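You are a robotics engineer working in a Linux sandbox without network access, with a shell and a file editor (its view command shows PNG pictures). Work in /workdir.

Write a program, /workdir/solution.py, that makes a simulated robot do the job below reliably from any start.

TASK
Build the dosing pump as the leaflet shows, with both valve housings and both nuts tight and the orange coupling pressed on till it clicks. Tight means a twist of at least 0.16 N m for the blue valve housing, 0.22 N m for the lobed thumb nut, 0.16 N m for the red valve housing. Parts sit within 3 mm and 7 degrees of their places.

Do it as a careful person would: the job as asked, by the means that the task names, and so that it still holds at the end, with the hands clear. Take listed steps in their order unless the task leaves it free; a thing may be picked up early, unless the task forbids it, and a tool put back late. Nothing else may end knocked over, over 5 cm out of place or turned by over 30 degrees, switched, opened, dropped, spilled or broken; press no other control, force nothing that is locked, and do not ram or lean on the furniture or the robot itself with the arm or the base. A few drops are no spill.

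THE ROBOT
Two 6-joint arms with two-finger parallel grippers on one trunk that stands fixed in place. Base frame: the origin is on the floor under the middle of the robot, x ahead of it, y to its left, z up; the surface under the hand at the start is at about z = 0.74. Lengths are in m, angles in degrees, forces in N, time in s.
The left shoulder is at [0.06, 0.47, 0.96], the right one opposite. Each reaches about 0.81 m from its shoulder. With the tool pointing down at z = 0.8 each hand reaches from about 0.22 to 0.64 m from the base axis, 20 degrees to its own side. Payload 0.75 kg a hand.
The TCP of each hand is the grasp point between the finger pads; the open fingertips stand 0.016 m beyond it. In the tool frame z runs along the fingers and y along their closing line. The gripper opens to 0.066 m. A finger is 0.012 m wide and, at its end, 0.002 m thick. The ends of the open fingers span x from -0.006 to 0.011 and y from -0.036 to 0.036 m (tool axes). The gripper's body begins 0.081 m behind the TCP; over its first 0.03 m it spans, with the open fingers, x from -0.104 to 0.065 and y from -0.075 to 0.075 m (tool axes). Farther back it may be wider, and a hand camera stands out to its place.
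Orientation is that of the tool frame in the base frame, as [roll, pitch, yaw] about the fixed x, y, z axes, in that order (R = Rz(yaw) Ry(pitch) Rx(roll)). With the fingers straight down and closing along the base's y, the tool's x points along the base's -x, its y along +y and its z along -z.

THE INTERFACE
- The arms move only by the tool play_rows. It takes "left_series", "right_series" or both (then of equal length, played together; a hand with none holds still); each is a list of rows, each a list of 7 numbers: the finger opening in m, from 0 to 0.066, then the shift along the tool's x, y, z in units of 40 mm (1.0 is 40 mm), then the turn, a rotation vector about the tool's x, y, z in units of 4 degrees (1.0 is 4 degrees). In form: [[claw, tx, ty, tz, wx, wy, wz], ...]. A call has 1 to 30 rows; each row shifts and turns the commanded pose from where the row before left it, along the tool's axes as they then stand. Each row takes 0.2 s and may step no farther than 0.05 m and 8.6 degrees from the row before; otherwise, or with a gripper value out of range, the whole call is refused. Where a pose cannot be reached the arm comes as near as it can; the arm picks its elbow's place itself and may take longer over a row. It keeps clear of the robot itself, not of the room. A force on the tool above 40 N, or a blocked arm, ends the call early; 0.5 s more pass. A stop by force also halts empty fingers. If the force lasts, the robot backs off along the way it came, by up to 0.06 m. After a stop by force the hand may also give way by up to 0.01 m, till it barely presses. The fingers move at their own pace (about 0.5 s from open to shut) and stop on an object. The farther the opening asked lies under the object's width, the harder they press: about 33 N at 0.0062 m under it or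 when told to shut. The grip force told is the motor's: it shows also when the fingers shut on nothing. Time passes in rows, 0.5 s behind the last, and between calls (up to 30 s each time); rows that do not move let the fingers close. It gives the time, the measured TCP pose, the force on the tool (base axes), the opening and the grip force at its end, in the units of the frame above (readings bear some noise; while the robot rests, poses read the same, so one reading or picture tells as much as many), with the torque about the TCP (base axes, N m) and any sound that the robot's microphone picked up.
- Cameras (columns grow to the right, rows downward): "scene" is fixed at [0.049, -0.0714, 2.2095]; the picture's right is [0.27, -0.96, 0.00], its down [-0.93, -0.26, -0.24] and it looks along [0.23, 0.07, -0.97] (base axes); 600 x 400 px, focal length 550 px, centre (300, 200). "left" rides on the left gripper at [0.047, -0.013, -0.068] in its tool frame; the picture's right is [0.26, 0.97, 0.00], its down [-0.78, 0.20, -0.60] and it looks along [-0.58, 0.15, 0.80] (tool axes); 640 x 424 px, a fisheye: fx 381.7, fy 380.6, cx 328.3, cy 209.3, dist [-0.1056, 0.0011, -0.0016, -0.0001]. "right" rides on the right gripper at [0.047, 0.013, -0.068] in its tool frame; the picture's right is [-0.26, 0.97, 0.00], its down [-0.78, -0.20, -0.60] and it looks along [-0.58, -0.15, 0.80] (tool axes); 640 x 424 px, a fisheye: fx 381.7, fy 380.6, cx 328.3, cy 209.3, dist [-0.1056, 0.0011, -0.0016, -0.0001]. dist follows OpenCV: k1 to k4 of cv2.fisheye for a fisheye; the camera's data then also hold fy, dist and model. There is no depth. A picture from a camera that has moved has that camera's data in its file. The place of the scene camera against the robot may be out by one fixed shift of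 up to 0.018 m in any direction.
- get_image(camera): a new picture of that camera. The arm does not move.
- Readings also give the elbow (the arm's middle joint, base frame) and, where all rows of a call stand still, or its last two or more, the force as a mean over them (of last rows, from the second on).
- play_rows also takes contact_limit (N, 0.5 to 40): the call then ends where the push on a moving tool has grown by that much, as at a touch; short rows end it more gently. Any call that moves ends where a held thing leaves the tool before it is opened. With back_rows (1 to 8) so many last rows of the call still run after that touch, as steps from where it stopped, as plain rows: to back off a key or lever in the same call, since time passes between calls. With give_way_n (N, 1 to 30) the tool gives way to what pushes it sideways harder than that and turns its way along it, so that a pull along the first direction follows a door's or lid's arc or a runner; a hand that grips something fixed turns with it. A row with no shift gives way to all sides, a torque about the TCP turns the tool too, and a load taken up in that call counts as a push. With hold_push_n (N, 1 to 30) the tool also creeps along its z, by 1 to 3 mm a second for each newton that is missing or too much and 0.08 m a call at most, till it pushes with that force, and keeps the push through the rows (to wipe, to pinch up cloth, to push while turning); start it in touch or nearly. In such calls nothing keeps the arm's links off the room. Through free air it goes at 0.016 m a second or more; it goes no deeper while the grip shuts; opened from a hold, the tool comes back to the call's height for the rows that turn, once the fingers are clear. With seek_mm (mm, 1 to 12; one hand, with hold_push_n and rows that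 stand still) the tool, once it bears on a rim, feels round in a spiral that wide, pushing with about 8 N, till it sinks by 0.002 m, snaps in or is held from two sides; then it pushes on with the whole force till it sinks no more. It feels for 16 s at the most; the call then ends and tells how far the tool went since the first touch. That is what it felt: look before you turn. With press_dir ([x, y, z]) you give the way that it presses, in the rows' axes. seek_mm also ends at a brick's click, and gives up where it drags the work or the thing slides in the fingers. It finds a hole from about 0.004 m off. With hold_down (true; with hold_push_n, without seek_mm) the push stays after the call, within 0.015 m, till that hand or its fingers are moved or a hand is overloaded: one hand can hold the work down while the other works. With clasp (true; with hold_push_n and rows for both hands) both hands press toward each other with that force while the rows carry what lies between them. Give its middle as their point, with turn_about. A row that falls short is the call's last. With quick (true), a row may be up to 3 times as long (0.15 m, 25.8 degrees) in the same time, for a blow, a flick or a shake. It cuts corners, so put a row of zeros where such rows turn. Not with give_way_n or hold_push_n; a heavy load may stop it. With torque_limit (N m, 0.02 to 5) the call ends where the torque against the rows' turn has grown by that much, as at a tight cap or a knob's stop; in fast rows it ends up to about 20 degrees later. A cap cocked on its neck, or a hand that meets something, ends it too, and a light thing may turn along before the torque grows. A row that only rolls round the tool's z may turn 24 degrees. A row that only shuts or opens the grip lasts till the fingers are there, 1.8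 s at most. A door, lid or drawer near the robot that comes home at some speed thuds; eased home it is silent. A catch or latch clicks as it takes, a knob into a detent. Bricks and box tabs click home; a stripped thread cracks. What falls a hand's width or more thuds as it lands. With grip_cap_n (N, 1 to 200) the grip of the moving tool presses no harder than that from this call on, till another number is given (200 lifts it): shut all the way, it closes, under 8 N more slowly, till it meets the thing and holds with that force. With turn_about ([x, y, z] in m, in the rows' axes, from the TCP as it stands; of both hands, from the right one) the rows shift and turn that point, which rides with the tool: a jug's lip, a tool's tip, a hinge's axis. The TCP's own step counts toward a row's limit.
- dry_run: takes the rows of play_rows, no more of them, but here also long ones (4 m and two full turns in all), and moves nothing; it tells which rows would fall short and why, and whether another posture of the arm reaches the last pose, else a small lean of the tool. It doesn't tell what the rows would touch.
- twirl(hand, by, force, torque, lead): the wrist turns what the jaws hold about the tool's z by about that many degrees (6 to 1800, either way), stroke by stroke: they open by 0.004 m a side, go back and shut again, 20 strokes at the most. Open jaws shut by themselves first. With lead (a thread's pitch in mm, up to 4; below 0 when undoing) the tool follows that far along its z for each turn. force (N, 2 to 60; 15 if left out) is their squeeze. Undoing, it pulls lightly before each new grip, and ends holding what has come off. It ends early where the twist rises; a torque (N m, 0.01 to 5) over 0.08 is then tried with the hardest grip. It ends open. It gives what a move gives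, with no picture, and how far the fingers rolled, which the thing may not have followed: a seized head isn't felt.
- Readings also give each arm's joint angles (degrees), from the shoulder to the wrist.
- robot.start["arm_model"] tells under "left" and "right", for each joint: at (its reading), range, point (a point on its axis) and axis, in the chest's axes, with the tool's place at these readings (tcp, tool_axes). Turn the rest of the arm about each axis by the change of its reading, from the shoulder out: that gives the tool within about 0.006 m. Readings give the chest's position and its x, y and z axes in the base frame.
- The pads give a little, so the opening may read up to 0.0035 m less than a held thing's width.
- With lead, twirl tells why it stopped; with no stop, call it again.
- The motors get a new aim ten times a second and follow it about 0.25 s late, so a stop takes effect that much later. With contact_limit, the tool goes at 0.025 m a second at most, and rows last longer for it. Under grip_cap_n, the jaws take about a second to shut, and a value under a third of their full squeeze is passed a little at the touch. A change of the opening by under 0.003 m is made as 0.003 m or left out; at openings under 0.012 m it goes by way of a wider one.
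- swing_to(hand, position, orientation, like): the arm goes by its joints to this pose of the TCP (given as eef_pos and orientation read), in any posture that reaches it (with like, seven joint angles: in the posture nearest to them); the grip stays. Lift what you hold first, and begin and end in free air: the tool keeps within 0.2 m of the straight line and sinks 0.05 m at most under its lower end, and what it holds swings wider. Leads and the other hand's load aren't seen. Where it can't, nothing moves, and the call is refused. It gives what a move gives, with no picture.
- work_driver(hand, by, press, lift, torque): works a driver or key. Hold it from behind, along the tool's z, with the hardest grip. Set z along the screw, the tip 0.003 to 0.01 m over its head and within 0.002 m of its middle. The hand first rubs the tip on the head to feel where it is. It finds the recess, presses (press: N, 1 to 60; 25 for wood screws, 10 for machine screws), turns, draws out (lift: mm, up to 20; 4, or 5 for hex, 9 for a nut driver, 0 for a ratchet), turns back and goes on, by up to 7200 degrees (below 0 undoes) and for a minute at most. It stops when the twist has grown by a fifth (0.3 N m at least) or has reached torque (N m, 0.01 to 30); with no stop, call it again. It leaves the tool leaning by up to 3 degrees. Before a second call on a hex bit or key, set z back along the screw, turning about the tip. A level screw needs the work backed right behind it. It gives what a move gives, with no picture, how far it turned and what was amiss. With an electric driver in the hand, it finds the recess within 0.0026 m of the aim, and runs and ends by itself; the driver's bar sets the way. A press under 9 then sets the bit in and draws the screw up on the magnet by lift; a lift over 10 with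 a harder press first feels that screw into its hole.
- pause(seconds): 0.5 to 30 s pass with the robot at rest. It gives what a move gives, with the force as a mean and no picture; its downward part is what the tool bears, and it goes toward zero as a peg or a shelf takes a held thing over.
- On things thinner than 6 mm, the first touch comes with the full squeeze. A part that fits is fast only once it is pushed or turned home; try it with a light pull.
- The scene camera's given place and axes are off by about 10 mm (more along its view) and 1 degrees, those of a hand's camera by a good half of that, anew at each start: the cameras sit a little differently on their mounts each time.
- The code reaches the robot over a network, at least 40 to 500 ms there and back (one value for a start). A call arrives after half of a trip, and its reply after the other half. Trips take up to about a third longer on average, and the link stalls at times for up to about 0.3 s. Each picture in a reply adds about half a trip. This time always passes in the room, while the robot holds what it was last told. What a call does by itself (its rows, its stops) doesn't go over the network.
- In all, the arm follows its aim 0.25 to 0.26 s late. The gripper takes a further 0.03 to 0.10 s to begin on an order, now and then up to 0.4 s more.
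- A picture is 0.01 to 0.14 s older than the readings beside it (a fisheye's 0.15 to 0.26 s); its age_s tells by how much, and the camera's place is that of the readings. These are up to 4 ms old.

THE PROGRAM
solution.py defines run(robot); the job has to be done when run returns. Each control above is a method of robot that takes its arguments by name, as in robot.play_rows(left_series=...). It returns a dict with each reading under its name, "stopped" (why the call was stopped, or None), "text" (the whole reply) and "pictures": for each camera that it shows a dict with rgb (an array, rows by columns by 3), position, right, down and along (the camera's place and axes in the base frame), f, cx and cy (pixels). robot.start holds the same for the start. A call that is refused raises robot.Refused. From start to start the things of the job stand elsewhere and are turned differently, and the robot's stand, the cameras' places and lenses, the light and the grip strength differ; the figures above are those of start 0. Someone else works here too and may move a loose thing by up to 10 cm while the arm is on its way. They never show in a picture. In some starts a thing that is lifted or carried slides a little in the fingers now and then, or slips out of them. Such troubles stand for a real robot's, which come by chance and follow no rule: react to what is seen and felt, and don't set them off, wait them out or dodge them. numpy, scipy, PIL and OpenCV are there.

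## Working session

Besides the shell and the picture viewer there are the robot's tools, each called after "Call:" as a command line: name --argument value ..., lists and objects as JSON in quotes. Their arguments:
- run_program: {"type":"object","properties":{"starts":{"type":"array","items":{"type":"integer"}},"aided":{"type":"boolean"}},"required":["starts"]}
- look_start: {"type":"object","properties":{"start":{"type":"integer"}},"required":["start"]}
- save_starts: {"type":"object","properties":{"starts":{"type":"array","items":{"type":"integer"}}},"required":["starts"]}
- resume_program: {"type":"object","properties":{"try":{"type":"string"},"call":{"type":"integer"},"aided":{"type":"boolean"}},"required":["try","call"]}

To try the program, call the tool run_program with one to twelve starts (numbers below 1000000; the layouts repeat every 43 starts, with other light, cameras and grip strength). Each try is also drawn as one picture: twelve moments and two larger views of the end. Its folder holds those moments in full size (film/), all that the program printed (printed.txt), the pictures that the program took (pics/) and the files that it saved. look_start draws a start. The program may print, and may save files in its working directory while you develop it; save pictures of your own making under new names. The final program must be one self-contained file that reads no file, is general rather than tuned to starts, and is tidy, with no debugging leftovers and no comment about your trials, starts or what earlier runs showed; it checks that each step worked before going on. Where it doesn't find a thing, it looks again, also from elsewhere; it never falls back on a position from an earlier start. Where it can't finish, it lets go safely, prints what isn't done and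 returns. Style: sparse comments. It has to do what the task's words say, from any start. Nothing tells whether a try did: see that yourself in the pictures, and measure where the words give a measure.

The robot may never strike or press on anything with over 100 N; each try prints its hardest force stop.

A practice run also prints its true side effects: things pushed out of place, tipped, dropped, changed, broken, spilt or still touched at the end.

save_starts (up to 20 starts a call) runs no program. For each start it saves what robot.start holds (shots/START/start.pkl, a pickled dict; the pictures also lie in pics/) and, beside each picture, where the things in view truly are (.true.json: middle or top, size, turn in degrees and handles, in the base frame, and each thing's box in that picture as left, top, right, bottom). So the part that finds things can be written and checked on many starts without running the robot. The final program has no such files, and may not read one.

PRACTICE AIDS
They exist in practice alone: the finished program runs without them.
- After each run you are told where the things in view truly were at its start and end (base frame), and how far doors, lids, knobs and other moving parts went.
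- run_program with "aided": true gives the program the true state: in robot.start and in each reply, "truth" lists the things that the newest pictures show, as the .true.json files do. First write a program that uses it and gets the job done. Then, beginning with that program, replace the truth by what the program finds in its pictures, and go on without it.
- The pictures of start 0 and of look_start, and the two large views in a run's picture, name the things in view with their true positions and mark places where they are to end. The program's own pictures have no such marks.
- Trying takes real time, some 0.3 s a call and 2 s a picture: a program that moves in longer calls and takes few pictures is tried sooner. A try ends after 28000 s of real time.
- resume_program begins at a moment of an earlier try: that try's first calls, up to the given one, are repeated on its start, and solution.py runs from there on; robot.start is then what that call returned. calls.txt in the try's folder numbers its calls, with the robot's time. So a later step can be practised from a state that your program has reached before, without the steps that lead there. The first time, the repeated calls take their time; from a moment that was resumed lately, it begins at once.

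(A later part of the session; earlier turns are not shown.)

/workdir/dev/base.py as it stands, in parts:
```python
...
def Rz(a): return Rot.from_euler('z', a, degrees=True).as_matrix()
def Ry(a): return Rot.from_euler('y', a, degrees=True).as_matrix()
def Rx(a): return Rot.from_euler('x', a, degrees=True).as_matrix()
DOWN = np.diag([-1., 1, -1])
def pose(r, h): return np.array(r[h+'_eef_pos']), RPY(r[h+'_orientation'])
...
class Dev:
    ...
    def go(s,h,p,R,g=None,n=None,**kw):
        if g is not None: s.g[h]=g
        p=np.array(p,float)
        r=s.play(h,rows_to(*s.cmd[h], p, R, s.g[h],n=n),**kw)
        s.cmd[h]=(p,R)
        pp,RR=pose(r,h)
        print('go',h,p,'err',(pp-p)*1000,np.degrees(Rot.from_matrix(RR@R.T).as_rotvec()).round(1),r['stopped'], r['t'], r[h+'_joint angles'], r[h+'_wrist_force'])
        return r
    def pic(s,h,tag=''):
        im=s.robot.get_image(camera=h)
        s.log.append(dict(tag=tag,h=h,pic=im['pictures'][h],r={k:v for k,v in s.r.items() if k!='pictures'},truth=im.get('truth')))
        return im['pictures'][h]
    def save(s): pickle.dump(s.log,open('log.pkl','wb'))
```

View /tmp/a.png

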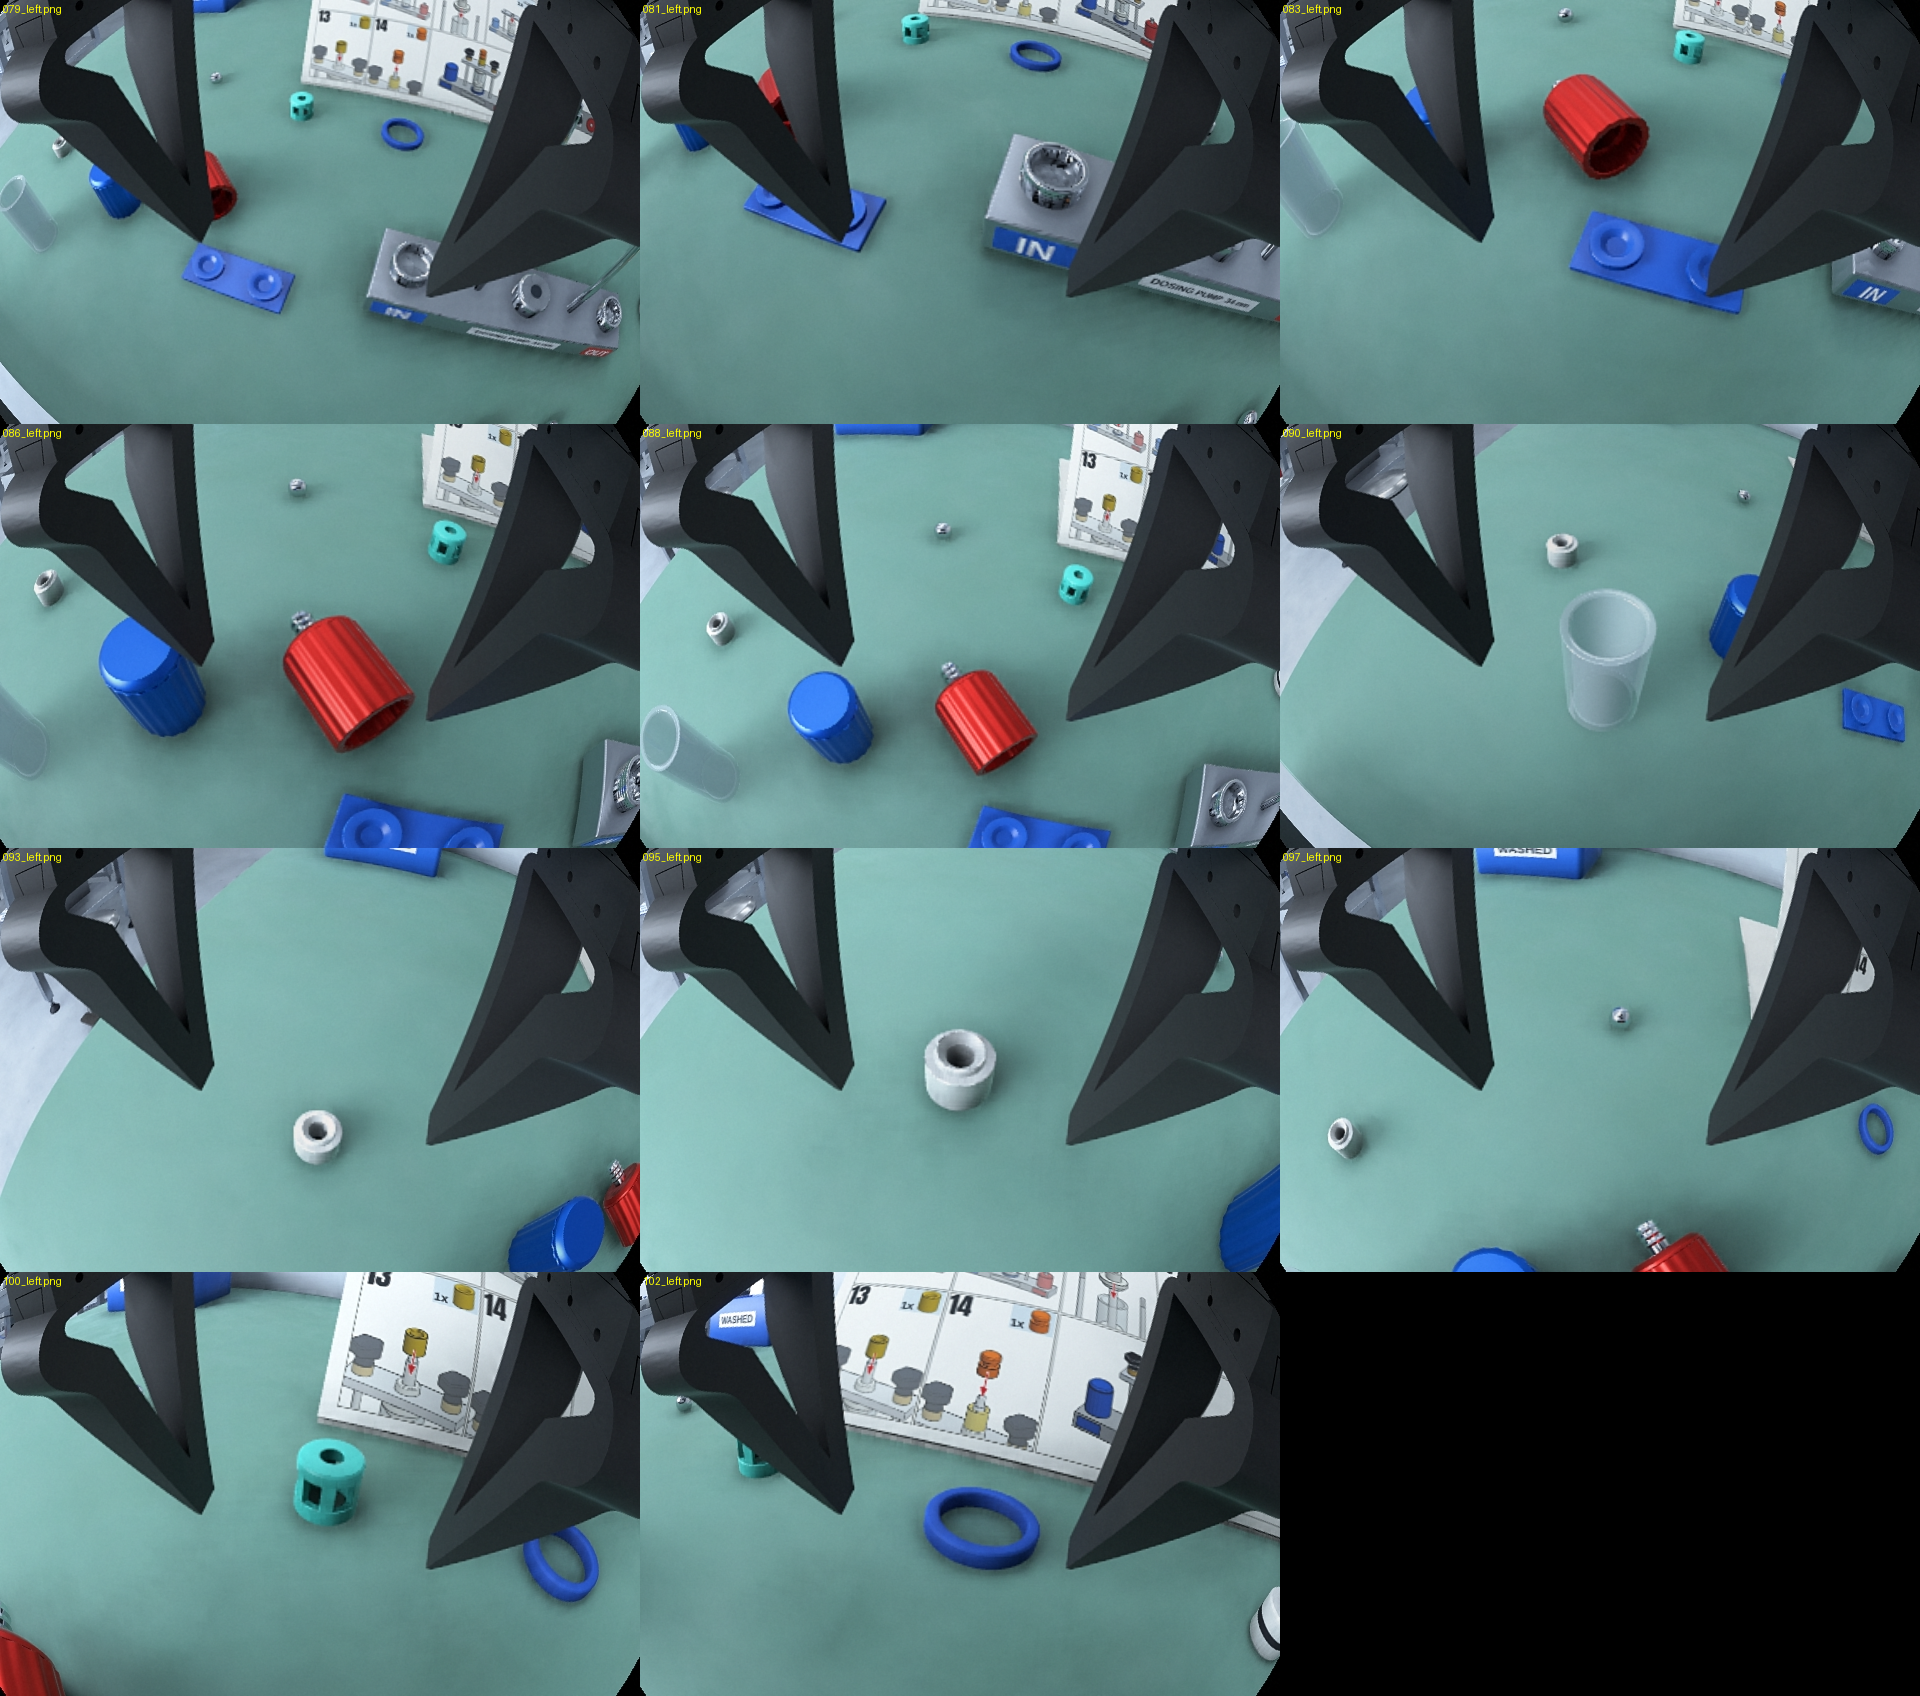

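```bash
cd /workdir; cat > dev/geo.py <<'EOF'
import numpy as np, cv2, pickle
from scipy.spatial.transform import Rotation as Rot
from base import *
class Cam:
    def __init__(s,pic,p=None,R=None):
        s.p=np.array(pic['position']) if p is None else p
        if R is None:
            R=np.array([pic['right'],pic['down'],pic['along']]).T
            u,_,v=np.linalg.svd(R); R=u@v
        s.R=R; s.f=np.array([pic['f'],pic.get('fy',pic['f'])]); s.c=np.array([pic['cx'],pic['cy']]); s.k=pic.get('dist'); s.pic=pic
    def proj(s,P):
        Q=(np.asarray(P)-s.p)@s.R
        if s.k is None: return Q[...,:2]/Q[...,2:]*s.f+s.c-0.5
        r=np.hypot(Q[...,0],Q[...,1])+1e-12; th=np.arctan2(r,Q[...,2]); t2=th*th; k=s.k
        td=th*(1+t2*(k[0]+t2*(k[1]+t2*(k[2]+t2*k[3]))))
        return Q[...,:2]*(td/r)[...,None]*s.f+s.c
    def ray(s,uv):
        m=(np.asarray(uv,float)-s.c)/s.f
        if s.k is None: d=np.concatenate([m,np.ones_like(m[...,:1])],-1); d/=np.linalg.norm(d,axis=-1,keepdims=True); return d@s.R.T
        td=np.linalg.norm(m,axis=-1)+1e-12; th=td.copy(); k=s.k
        for _ in range(12):
            t2=th*th; th=td/(1+t2*(k[0]+t2*(k[1]+t2*(k[2]+t2*k[3]))))
        d=np.concatenate([m*(np.sin(th)/td)[...,None],np.cos(th)[...,None]],-1)
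        return d@s.R.T
    def hit(s,uv,z):
        d=s.ray(uv); return s.p+d*((z-s.p[2])/d[...,2])[...,None]
def circle(c,r,n=48):
    a=np.linspace(0,2*np.pi,n,endpoint=False); return np.array(c)+np.stack([r*np.cos(a),r*np.sin(a),0*a],-1)
EOF
cat > /tmp/t.py <<'EOF'
import sys; sys.path.insert(0,'dev')
from geo import *
from PIL import Image
L=pickle.load(open('runs/004_start0/log.pkl','rb'))
T={}
for e in L:
    for t in e['truth']: T[(t['name'],tuple(t['centre']))]=t
for k in T: print(k,T[k]['size'],T[k]['yaw'])
out=[]
for i in [0,2,6,9,11,14,16,18,20]:
    e=L[i]; c=Cam(e['pic']); im=e['pic']['rgb'].copy()
    for t in T.values():
        for z in t['foot_top_z']:
            uv=c.proj(circle([*t['centre'][:2],z],t['size'][1]/2))
            if np.abs(uv).max()<2000: cv2.polylines(im,[np.int32(uv*16)],True,(255,0,255),1,cv2.LINE_AA,4)
    out.append(im[::-1,::-1])
Image.fromarray(np.vstack([np.hstack(out[i:i+3]) for i in (0,3,6)])).save('/tmp/a.png')
for e in L[:2]+L[11:13]:
    p,R=pose(e['r'],e['h']); c=Cam(e['pic']); print(R.T@(c.p-p), (R.T@c.R).T.ravel())
EOF
python3 /tmp/t.py
```

```text
('valve seat', (0.314, -0.034, 0.75)) [0.024, 0.024, 0.02] -112.0
('ball cage', (0.251, -0.158, 0.751)) [0.024, 0.024, 0.023] 132.0
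('brass spacer', (0.586, -0.173, 0.745)) [0.02, 0.02, 0.011] 118.0
('valve seat', (0.463, 0.46, 0.75)) [0.024, 0.024, 0.02] 104.0
('valve ball', (0.328, -0.109, 0.748)) [0.016, 0.016, 0.016] 100.0
('ball cage', (0.594, 0.192, 0.751)) [0.024, 0.024, 0.023] -46.0
('brass spacer', (0.267, -0.231, 0.745)) [0.02, 0.02, 0.011] -31.0
('barrel seal', (0.598, 0.082, 0.744)) [0.045, 0.045, 0.008] -136.0
('pump barrel', (0.355, 0.393, 0.777)) [0.043, 0.043, 0.074] -92.0
('pump piston', (0.57, -0.07, 0.805)) [0.033, 0.033, 0.131] 78.0
('rod gland', (0.466, -0.273, 0.757)) [0.043, 0.043, 0.034] 128.0
('pump yoke', (0.287, -0.443, 0.745)) [0.128, 0.042, 0.01] 44.0
('stroke sleeve', (0.399, -0.301, 0.751)) [0.022, 0.022, 0.022] 3.0
('blue valve housing', (0.427, 0.316, 0.765)) [0.042, 0.042, 0.05] 36.0
('lobed thumb nut', (0.438, -0.411, 0.752)) [0.034, 0.034, 0.024] 111.0
('red valve housing', (0.463, 0.238, 0.761)) [0.042, 0.042, 0.068] 49.0
('valve ball', (0.625, 0.316, 0.748)) [0.016, 0.016, 0.016] -26.0
[ 0.0481  0.0126 -0.0684] [-0.2545  0.9671  0.0015 -0.7776 -0.2037 -0.5949 -0.575  -0.1526  0.8038]
[ 0.048   0.0137 -0.0663] [-0.2541  0.9672  0.0007 -0.7768 -0.2036 -0.596  -0.5763 -0.152   0.803 ]
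[ 0.0472 -0.0145 -0.0681] [ 0.2566  0.9665  0.0012 -0.7759  0.2067 -0.596  -0.5763  0.152   0.803 ]
[ 0.0477 -0.013  -0.0673] [ 0.2562  0.9666 -0.0003 -0.7771  0.2058 -0.5947 -0.5748  0.1526  0.8039]
```

View /tmp/a.png

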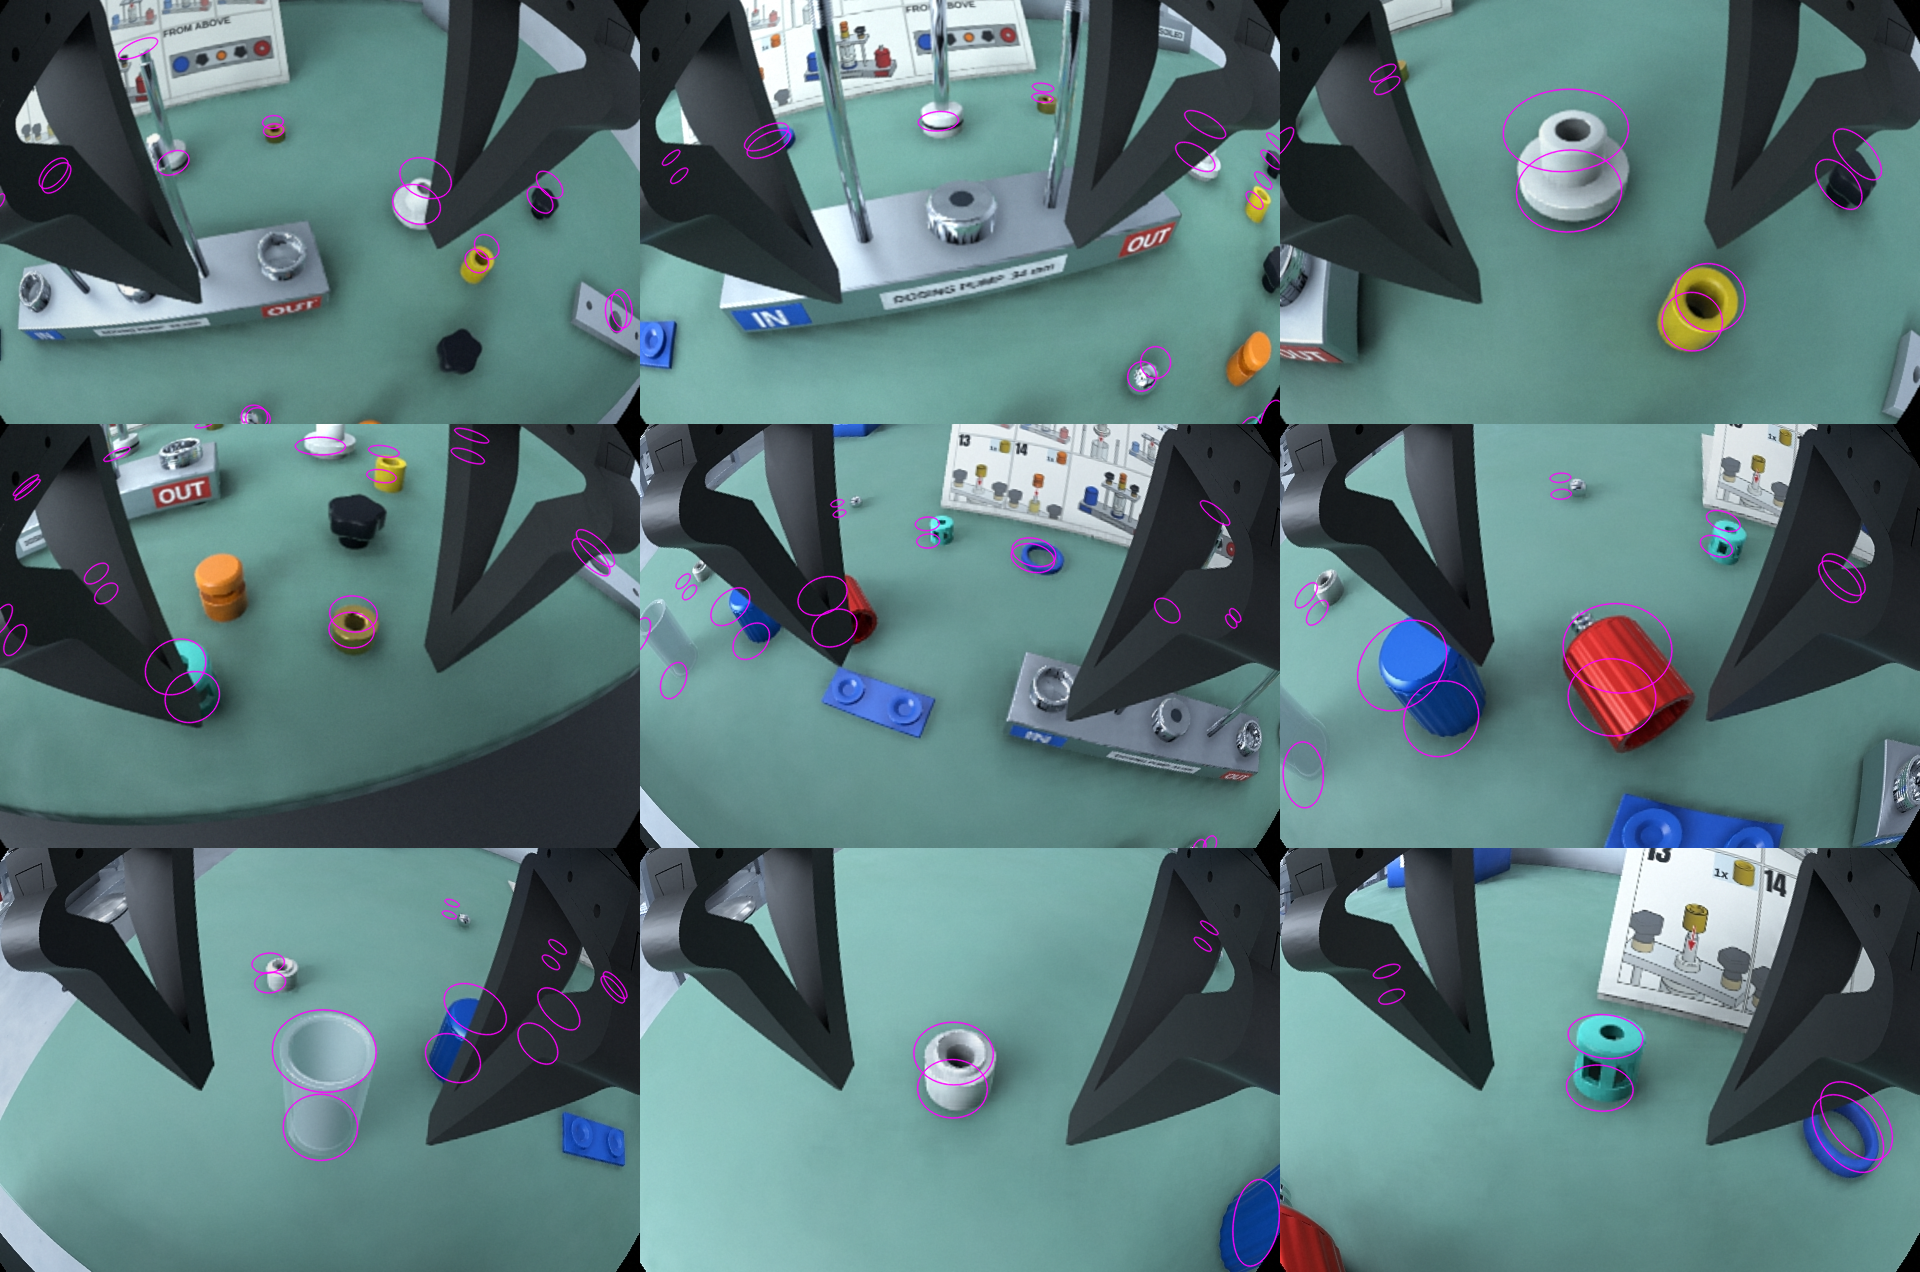

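```bash
cd /workdir; cat >> dev/base.py <<'EOF'
SH={'left':np.array([0.06,0.47,0.96]),'right':np.array([0.06,-0.47,0.96])}
SG={'left':np.array([-1,1,1,-1,1,-1.]),'right':np.ones(6)}
def rz(a):
    c,s=np.cos(a),np.sin(a); return np.array([[c,-s,0],[s,c,0],[0,0,1]])
def ry(a):
    c,s=np.cos(a),np.sin(a); return np.array([[c,0,s],[0,1,0],[-s,0,c]])
def fk(h,q):
    R1=rz(q[0]); R2=R1@ry(q[1]); R3=R1@ry(q[1]+q[2]); R=R3@rz(q[3])@ry(q[4])@rz(q[5])
    return SH[h]+R2@[0.06,0,0.3]+0.3*R3[:,2]+0.2*R[:,2],R
def ik(h,p,R):
    w=p-0.2*R[:,2]-SH[h]; a=np.hypot(0.06,0.3); off=np.arctan2(0.06,0.3); d=np.linalg.norm(w)
    c=(d*d-a*a-0.09)/(2*a*0.3)
    if abs(c)>1: return None
    b=np.arccos(c); q1=np.arctan2(w[1],w[0])
    q2=np.arctan2(np.hypot(w[0],w[1]),w[2])-np.arctan2(0.3*np.sin(b),a+0.3*c)-off; q3=b+off
    M=(rz(q1)@ry(q2+q3)).T@R
    return np.array([q1,q2,q3,np.arctan2(M[1,2],M[0,2]),np.arccos(np.clip(M[2,2],-1,1)),np.arctan2(M[2,1],-M[2,0])])
def qread(r,h): return np.radians(np.array(r[h+'_joint angles'])[[0,1,3,4,5,6]]*SG[h])
EOF
cat dev/base.py > solution.py; cat >> solution.py <<'EOF'
def run(robot):
    d=Dev(robot)
    rng=np.random.default_rng(1)
    d.go('left',[0.3,0.35,1.05],DOWN)
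    t0=time.time()
    for h,sg in (('right',-1),('left',1)):
        n=0
        while n<36:
            p=np.array([rng.uniform(0.22,0.55),sg*rng.uniform(-0.05,0.42),rng.uniform(0.925,0.99)])
            R=Rz(rng.uniform(-70,70)-sg*20)@Ry(-rng.uniform(-20,25))@Rx(rng.uniform(-20,20))@DOWN
            q=ik(h,p,R)
            if q is None: continue
            q=np.degrees(q)
            if q[2]<30 or q[1]>62 or not 25<q[4]<115 or abs(q[5])>130 or abs(q[3])>60: continue
            v=R@[-0.58,0,0.8]; t=p+v*(0.74-p[2])/v[2]
            if not(0.3<t[0]<0.62 and abs(t[1])<0.35): continue
            d.go(h,p,R); d.robot.pause(seconds=0.5); d.r=d.robot.pause(seconds=0.5); d.pic(h); n+=1
            if n%6==0:
                for dq in (1,-1):
                    d.go(h,*fk(h,np.radians(q+np.array([4,-3,-3,6,6,6])*dq*(1 if dq>0 else 0.8)))); d.go(h,p,R); d.r=d.robot.pause(seconds=1); d.pic(h,'rep')
        for g in (0.05,0.035,0.02,0.01,0.0,0.066):
            d.go(h,[0.35,sg*0.35,0.95],DOWN,g=g);  d.r=d.robot.pause(seconds=1); d.pic(h,'grip')
        d.go(h,[0.3,sg*0.4,1.05],DOWN)
    print('time',time.time()-t0)
    d.save()
EOF
```

```text
(no output)
```

Call:
run_program --starts '[0,43]' --aided true

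```text
start 0: the program ran to its end; ended at 565 s after 423 calls; force stops 0; side effects: none; picture: runs/005_start0/film.png
truly, at the start (base frame, m): valve seat middle [0.314, -0.034, 0.75], turned -112.0 degrees; ball cage middle [0.251, -0.158, 0.751], turned 132.0 degrees; brass spacer middle [0.586, -0.173, 0.745], turned 118.0 degrees; valve seat middle [0.463, 0.46, 0.75], turned 104.0 degrees; valve ball middle [0.328, -0.109, 0.748], turned 100.0 degrees; ball cage middle [0.594, 0.192, 0.751], turned -46.0 degrees; brass spacer middle [0.267, -0.231, 0.745], turned -31.0 degrees; barrel seal middle [0.598, 0.082, 0.744], turned -136.0 degrees; pump barrel middle [0.355, 0.393, 0.777], turned -92.0 degrees; pump piston middle [0.57, -0.07, 0.805], turned 78.0 degrees; rod gland middle [0.466, -0.273, 0.757], turned 128.0 degrees; pump yoke middle [0.287, -0.443, 0.745], turned 44.0 degrees; stroke sleeve middle [0.399, -0.301, 0.751], turned 3.0 degrees; blue valve housing middle [0.427, 0.316, 0.765], turned 36.0 degrees; lobed thumb nut middle [0.438, -0.411, 0.752], turned 111.0 degrees; red valve housing middle [0.463, 0.238, 0.761], turned 49.0 degrees
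truly, at the end (base frame, m): valve seat middle [0.314, -0.034, 0.75], turned -112.0 degrees; valve ball middle [0.625, 0.316, 0.748], turned -26.0 degrees; ball cage middle [0.251, -0.158, 0.751], turned 132.0 degrees; brass spacer middle [0.586, -0.173, 0.745], turned 118.0 degrees; valve seat middle [0.463, 0.46, 0.75], turned 104.0 degrees; valve ball middle [0.328, -0.109, 0.748], turned 100.0 degrees; ball cage middle [0.594, 0.192, 0.751], turned -46.0 degrees; brass spacer middle [0.267, -0.231, 0.745], turned -31.0 degrees; barrel seal middle [0.598, 0.082, 0.744], turned -136.0 degrees; pump barrel middle [0.355, 0.393, 0.777], turned -92.0 degrees; pump piston middle [0.57, -0.07, 0.805], turned 78.0 degrees; rod gland middle [0.466, -0.273, 0.757], turned 128.0 degrees; pump yoke middle [0.287, -0.443, 0.745], turned 44.0 degrees; stroke sleeve middle [0.399, -0.301, 0.751], turned 3.0 degrees; blue valve housing middle [0.427, 0.316, 0.765], turned 36.0 degrees; lobed thumb nut middle [0.438, -0.411, 0.752], turned 111.0 degrees
.9, 0.0, 109.5, -9.3, 67.5, 50.5] [0.4, 0.2, -3.6]
go left [0.3621 0.081  0.9674] err [-4.3296  2.1721  1.7274] [-0.1  0.2 -0.7] None 496.4 [59.3, 22.7, 0.0, 77.8, -17.8, 74.6, 103.8] [-3.2, 5.6, -2.2]
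go left [0.324  0.2882 0.9273] err [-0.2122 -1.5021 -4.9961] [0.1 0.7 0.2] None 503.8 [48.2, 2.5, 0.0, 117.7, -23.8, 67.7, -28.3] [2.9, -4.7, -0.3]
go left [0.3301 0.0998 0.9766] err [-1.9317  5.6923  2.5327] [ 0.4  0.1 -0.4] None 509.1 [52.0, 10.8, 0.0, 92.8, 4.1, 63.1, 4.1] [-3.3, 4.1, -1.0]
go left [0.3182 0.132  0.9359] err [ 0.4186  0.7035 -6.4224] [0.4 0.9 0.4] None 514.2 [55.1, 4.7, 0.0, 113.3, -8.6, 39.9, -15.9] [3.2, -3.9, -0.6]
go left [0.2458 0.0149 0.9738] err [-0.4646  0.9638  2.0286] [-0.3 -0.3 -0.6] None 520.7 [65.0, 41.7, 0.0, 44.1, 7.4, 109.7, 73.3] [-4.7, 9.0, -2.6]
go left [0.3993 0.2436 0.9628] err [-1.1244 -1.7542 -7.0262] [ 0.1  1.  -0.2] None 527.0 [34.5, 4.9, 0.0, 105.1, -1.2, 58.3, -44.4] [4.5, -2.7, -0.2]
go left [0.4183 0.2876 0.9983] err [ -3.2811  -0.6817 -12.8137] [-0.4  1.8  0. ] None 531.4 [30.1, 1.8, 0.0, 103.2, -6.4, 63.5, -50.6] [0.6, -0.1, -2.9]
go left [0.3993 0.2436 0.9628] err [1.0756 2.8458 6.3738] [-0.7 -0.5 -0.3] None 532.6 [33.8, 3.0, 0.0, 105.2, -1.1, 58.2, -45.3] [1.1, -0.4, 1.5]
go left [0.3803 0.2121 0.936 ] err [0.2872 1.4815 6.8393] [-0.7 -0.4 -0.1] None 536.1 [37.2, 5.4, 0.0, 107.5, 3.6, 53.8, -40.0] [0.7, -0.1, 3.2]
go left [0.3993 0.2436 0.9628] err [ -4.5244  -0.5542 -11.7262] [0.1 1.6 0.1] None 537.5 [34.5, 4.9, 0.0, 106.0, -0.8, 57.8, -44.4] [-0.1, 0.8, -3.8]
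go left [0.35 0.35 0.95] err [ 1.9 -2.2 -5.8] [-0.6  0.7 -0.7] None 542.8 [22.2, -3.3, 0.0, 116.6, 0.8, 67.1, 21.1] [4.8, -1.8, -0.6]
go left [0.35 0.35 0.95] err [ 0.9 -1.2 -6.1] [-0.6  0.8 -0.2] None 546.3 [22.1, -3.4, 0.0, 116.8, 0.9, 67.2, 21.5] [4.0, -1.9, -0.8]
go left [0.35 0.35 0.95] err [ 0.4 -0.9 -5.9] [-0.6  0.9 -0.2] None 549.7 [22.1, -3.4, 0.0, 116.8, 1.0, 67.3, 21.5] [3.5, -1.6, -1.4]
go left [0.35 0.35 0.95] err [-0.1 -0.5 -5.9] [-0.5  0.9 -0.2] None 553.2 [22.0, -3.5, 0.0, 116.9, 0.9, 67.3, 21.5] [4.6, -1.6, -0.8]
go left [0.35 0.35 0.95] err [-0.7 -0.3 -5.9] [-0.5  1.  -0.2] None 556.7 [22.1, -3.6, 0.0, 117.0, 0.9, 67.4, 21.5] [2.3, -1.9, -1.6]
go left [0.35 0.35 0.95] err [-0.7 -0.1 -5.6] [-0.5  0.9 -0.2] None 560.5 [22.0, -3.6, 0.0, 117.0, 0.9, 67.4, 21.5] [2.1, -1.4, 0.0]
go left [0.3  0.4  1.05] err [-3.  -1.6 -9. ] [-0.7  1.  -0.2] None 564.4 [16.0, -20.4, 0.0, 114.5, 0.9, 86.7, 15.8] [-0.9, -0.4, -2.2]
time 362.74718165397644

start 43: the program ran to its end; ended at 543 s after 423 calls; force stops 0; side effects: none; picture: runs/005_start43/film.png
truly, at the start (base frame, m): valve seat middle [0.314, -0.034, 0.75], turned -112.0 degrees; valve ball middle [0.625, 0.315, 0.748], turned -26.0 degrees; ball cage middle [0.251, -0.158, 0.751], turned 132.0 degrees; brass spacer middle [0.586, -0.173, 0.745], turned 118.0 degrees; valve seat middle [0.463, 0.46, 0.75], turned 104.0 degrees; valve ball middle [0.328, -0.109, 0.748], turned 100.0 degrees; ball cage middle [0.594, 0.192, 0.751], turned -46.0 degrees; brass spacer middle [0.267, -0.231, 0.745], turned -31.0 degrees; barrel seal middle [0.598, 0.082, 0.744], turned -137.0 degrees; pump barrel middle [0.355, 0.393, 0.777], turned -92.0 degrees; pump piston middle [0.57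, -0.07, 0.805], turned 78.0 degrees; rod gland middle [0.466, -0.273, 0.757], turned 128.0 degrees; pump yoke middle [0.287, -0.443, 0.745], turned 44.0 degrees; stroke sleeve middle [0.399, -0.301, 0.751], turned 3.0 degrees; blue valve housing middle [0.427, 0.316, 0.765], turned 36.0 degrees; lobed thumb nut middle [0.438, -0.411, 0.752], turned 111.0 degrees
truly, at the end (base frame, m): valve seat middle [0.314, -0.034, 0.75], turned -112.0 degrees; valve ball middle [0.625, 0.315, 0.748], turned -26.0 degrees; ball cage middle [0.251, -0.158, 0.751], turned 132.0 degrees; brass spacer middle [0.586, -0.173, 0.745], turned 118.0 degrees; valve seat middle [0.463, 0.46, 0.75], turned 104.0 degrees; valve ball middle [0.328, -0.109, 0.748], turned 100.0 degrees; ball cage middle [0.594, 0.192, 0.751], turned -46.0 degrees; brass spacer middle [0.267, -0.231, 0.745], turned -31.0 degrees; barrel seal middle [0.598, 0.082, 0.744], turned -137.0 degrees; pump barrel middle [0.355, 0.393, 0.777], turned -92.0 degrees; pump piston middle [0.57, -0.07, 0.805], turned 78.0 degrees; rod gland middle [0.466, -0.273, 0.757], turned 128.0 degrees; pump yoke middle [0.287, -0.443, 0.745], turned 44.0 degrees; stroke sleeve middle [0.399, -0.301, 0.751], turned 3.0 degrees; blue valve housing middle [0.427, 0.316, 0.765], turned 36.0 degrees; lobed thumb nut middle [0.438, -0.411, 0.752], turned 111.0 degrees
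3.8, 0.0, 109.7, -9.3, 67.1, 50.4] [-0.8, 0.9, -2.7]
go left [0.3621 0.081  0.9674] err [-2.5296  3.0721  1.3274] [-0.4  0.3 -0.8] None 477.7 [59.0, 22.6, 0.0, 78.0, -17.5, 74.1, 103.5] [-3.1, 5.9, -0.3]
go left [0.324  0.2882 0.9273] err [-1.3122 -2.0021 -3.6961] [-0.1  0.8  0.3] None 484.9 [48.3, 2.2, 0.0, 117.7, -23.6, 67.9, -28.3] [2.8, -4.4, -0.5]
go left [0.3301 0.0998 0.9766] err [-0.3317  6.1923  3.1327] [ 0.4  0.1 -0.3] None 490.0 [51.9, 10.9, 0.0, 92.6, 4.0, 63.3, 4.0] [-2.3, 3.6, -1.5]
go left [0.3182 0.132  0.9359] err [ 1.7186 -0.5965 -6.5224] [0.4 1.1 0.7] None 494.8 [55.0, 5.1, 0.0, 112.8, -8.4, 40.1, -15.8] [3.4, -4.4, -0.6]
go left [0.2458 0.0149 0.9738] err [0.9354 1.8638 3.4286] [-0.3 -0.4 -0.8] None 500.9 [64.9, 41.6, 0.0, 43.9, 7.2, 109.9, 73.0] [-5.2, 9.8, -3.1]
go left [0.3993 0.2436 0.9628] err [ 2.0756 -1.0542 -5.7262] [0.2 0.9 0. ] None 507.0 [34.2, 5.2, 0.0, 104.4, -1.3, 58.5, -44.5] [5.4, -3.5, -0.5]
go left [0.4183 0.2876 0.9983] err [ -0.5811  -0.4817 -13.1137] [-0.4  1.6  0. ] None 511.2 [30.0, 2.2, 0.0, 102.9, -6.6, 63.4, -50.8] [0.1, 0.5, -3.3]
go left [0.3993 0.2436 0.9628] err [2.6756 3.2458 6.2738] [-0.6 -0.5  0. ] None 512.4 [33.6, 3.2, 0.0, 104.8, -1.2, 58.4, -45.1] [0.4, -0.6, 2.3]
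go left [0.3803 0.2121 0.936 ] err [1.4872 1.8815 6.3393] [-0.5 -0.7 -0.1] None 515.7 [37.2, 5.4, 0.0, 107.5, 3.3, 53.5, -40.0] [0.6, 0.5, 1.5]
go left [0.3993 0.2436 0.9628] err [ -3.3244   0.6458 -13.2262] [0.1 1.7 0. ] None 516.9 [34.2, 5.1, 0.0, 106.0, -0.7, 57.6, -44.7] [-0.8, -1.0, -3.1]
go left [0.35 0.35 0.95] err [ 2.1 -3.2 -6.2] [-0.7  0.7 -0.6] None 522.1 [22.3, -3.1, 0.0, 116.5, 1.0, 67.1, 21.2] [5.8, -2.9, -0.3]
go left [0.35 0.35 0.95] err [ 0.8 -2.4 -5.9] [-0.7  0.8  0. ] None 525.4 [22.2, -3.4, 0.0, 116.8, 1.1, 67.1, 21.7] [6.0, -0.8, -0.1]
go left [0.35 0.35 0.95] err [ 0.4 -2.1 -6. ] [-0.7  0.8  0. ] None 528.8 [22.2, -3.4, 0.0, 116.9, 1.1, 67.1, 21.7] [3.3, -1.5, -1.0]
go left [0.35 0.35 0.95] err [ 0.2 -1.8 -5.9] [-0.7  0.8  0. ] None 532.2 [22.2, -3.5, 0.0, 116.9, 1.1, 67.1, 21.7] [3.6, -1.3, -0.2]
go left [0.35 0.35 0.95] err [ 0.  -1.6 -5.9] [-0.7  0.8  0. ] None 535.4 [22.2, -3.5, 0.0, 117.0, 1.0, 67.1, 21.7] [1.2, -0.9, -1.3]
go left [0.35 0.35 0.95] err [ 0.  -1.5 -5.6] [-0.7  0.7  0. ] None 539.0 [22.2, -3.6, 0.0, 117.0, 1.0, 67.1, 21.7] [2.3, -1.3, 0.1]
go left [0.3  0.4  1.05] err [  2.2   0.1 -11.4] [-0.8  1.2 -0.2] None 542.7 [15.2, -19.4, 0.0, 114.1, 1.1, 86.3, 14.9] [-0.2, 0.6, -3.2]
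time 354.81853914260864
```

```bash
cd /workdir; ls runs
```

```text
002_start0
003_start0
004_start0
005_start0
005_start43
```

```bash
cd /workdir
python3 - <<'EOF'
from PIL import Image
import numpy as np
ims=[Image.open(f'shots/{s}/pics/000_{c}.png').rotate(180).resize((400,265),Image.LANCZOS) for s in range(1,16) for c in ('left','right')]
W=Image.new('RGB',(2000,265*6))
for i,m in enumerate(ims): W.paste(m,(i%5*400,i//5*265))
W.save('/tmp/a.png')
EOF
```

```text
(no output)
```

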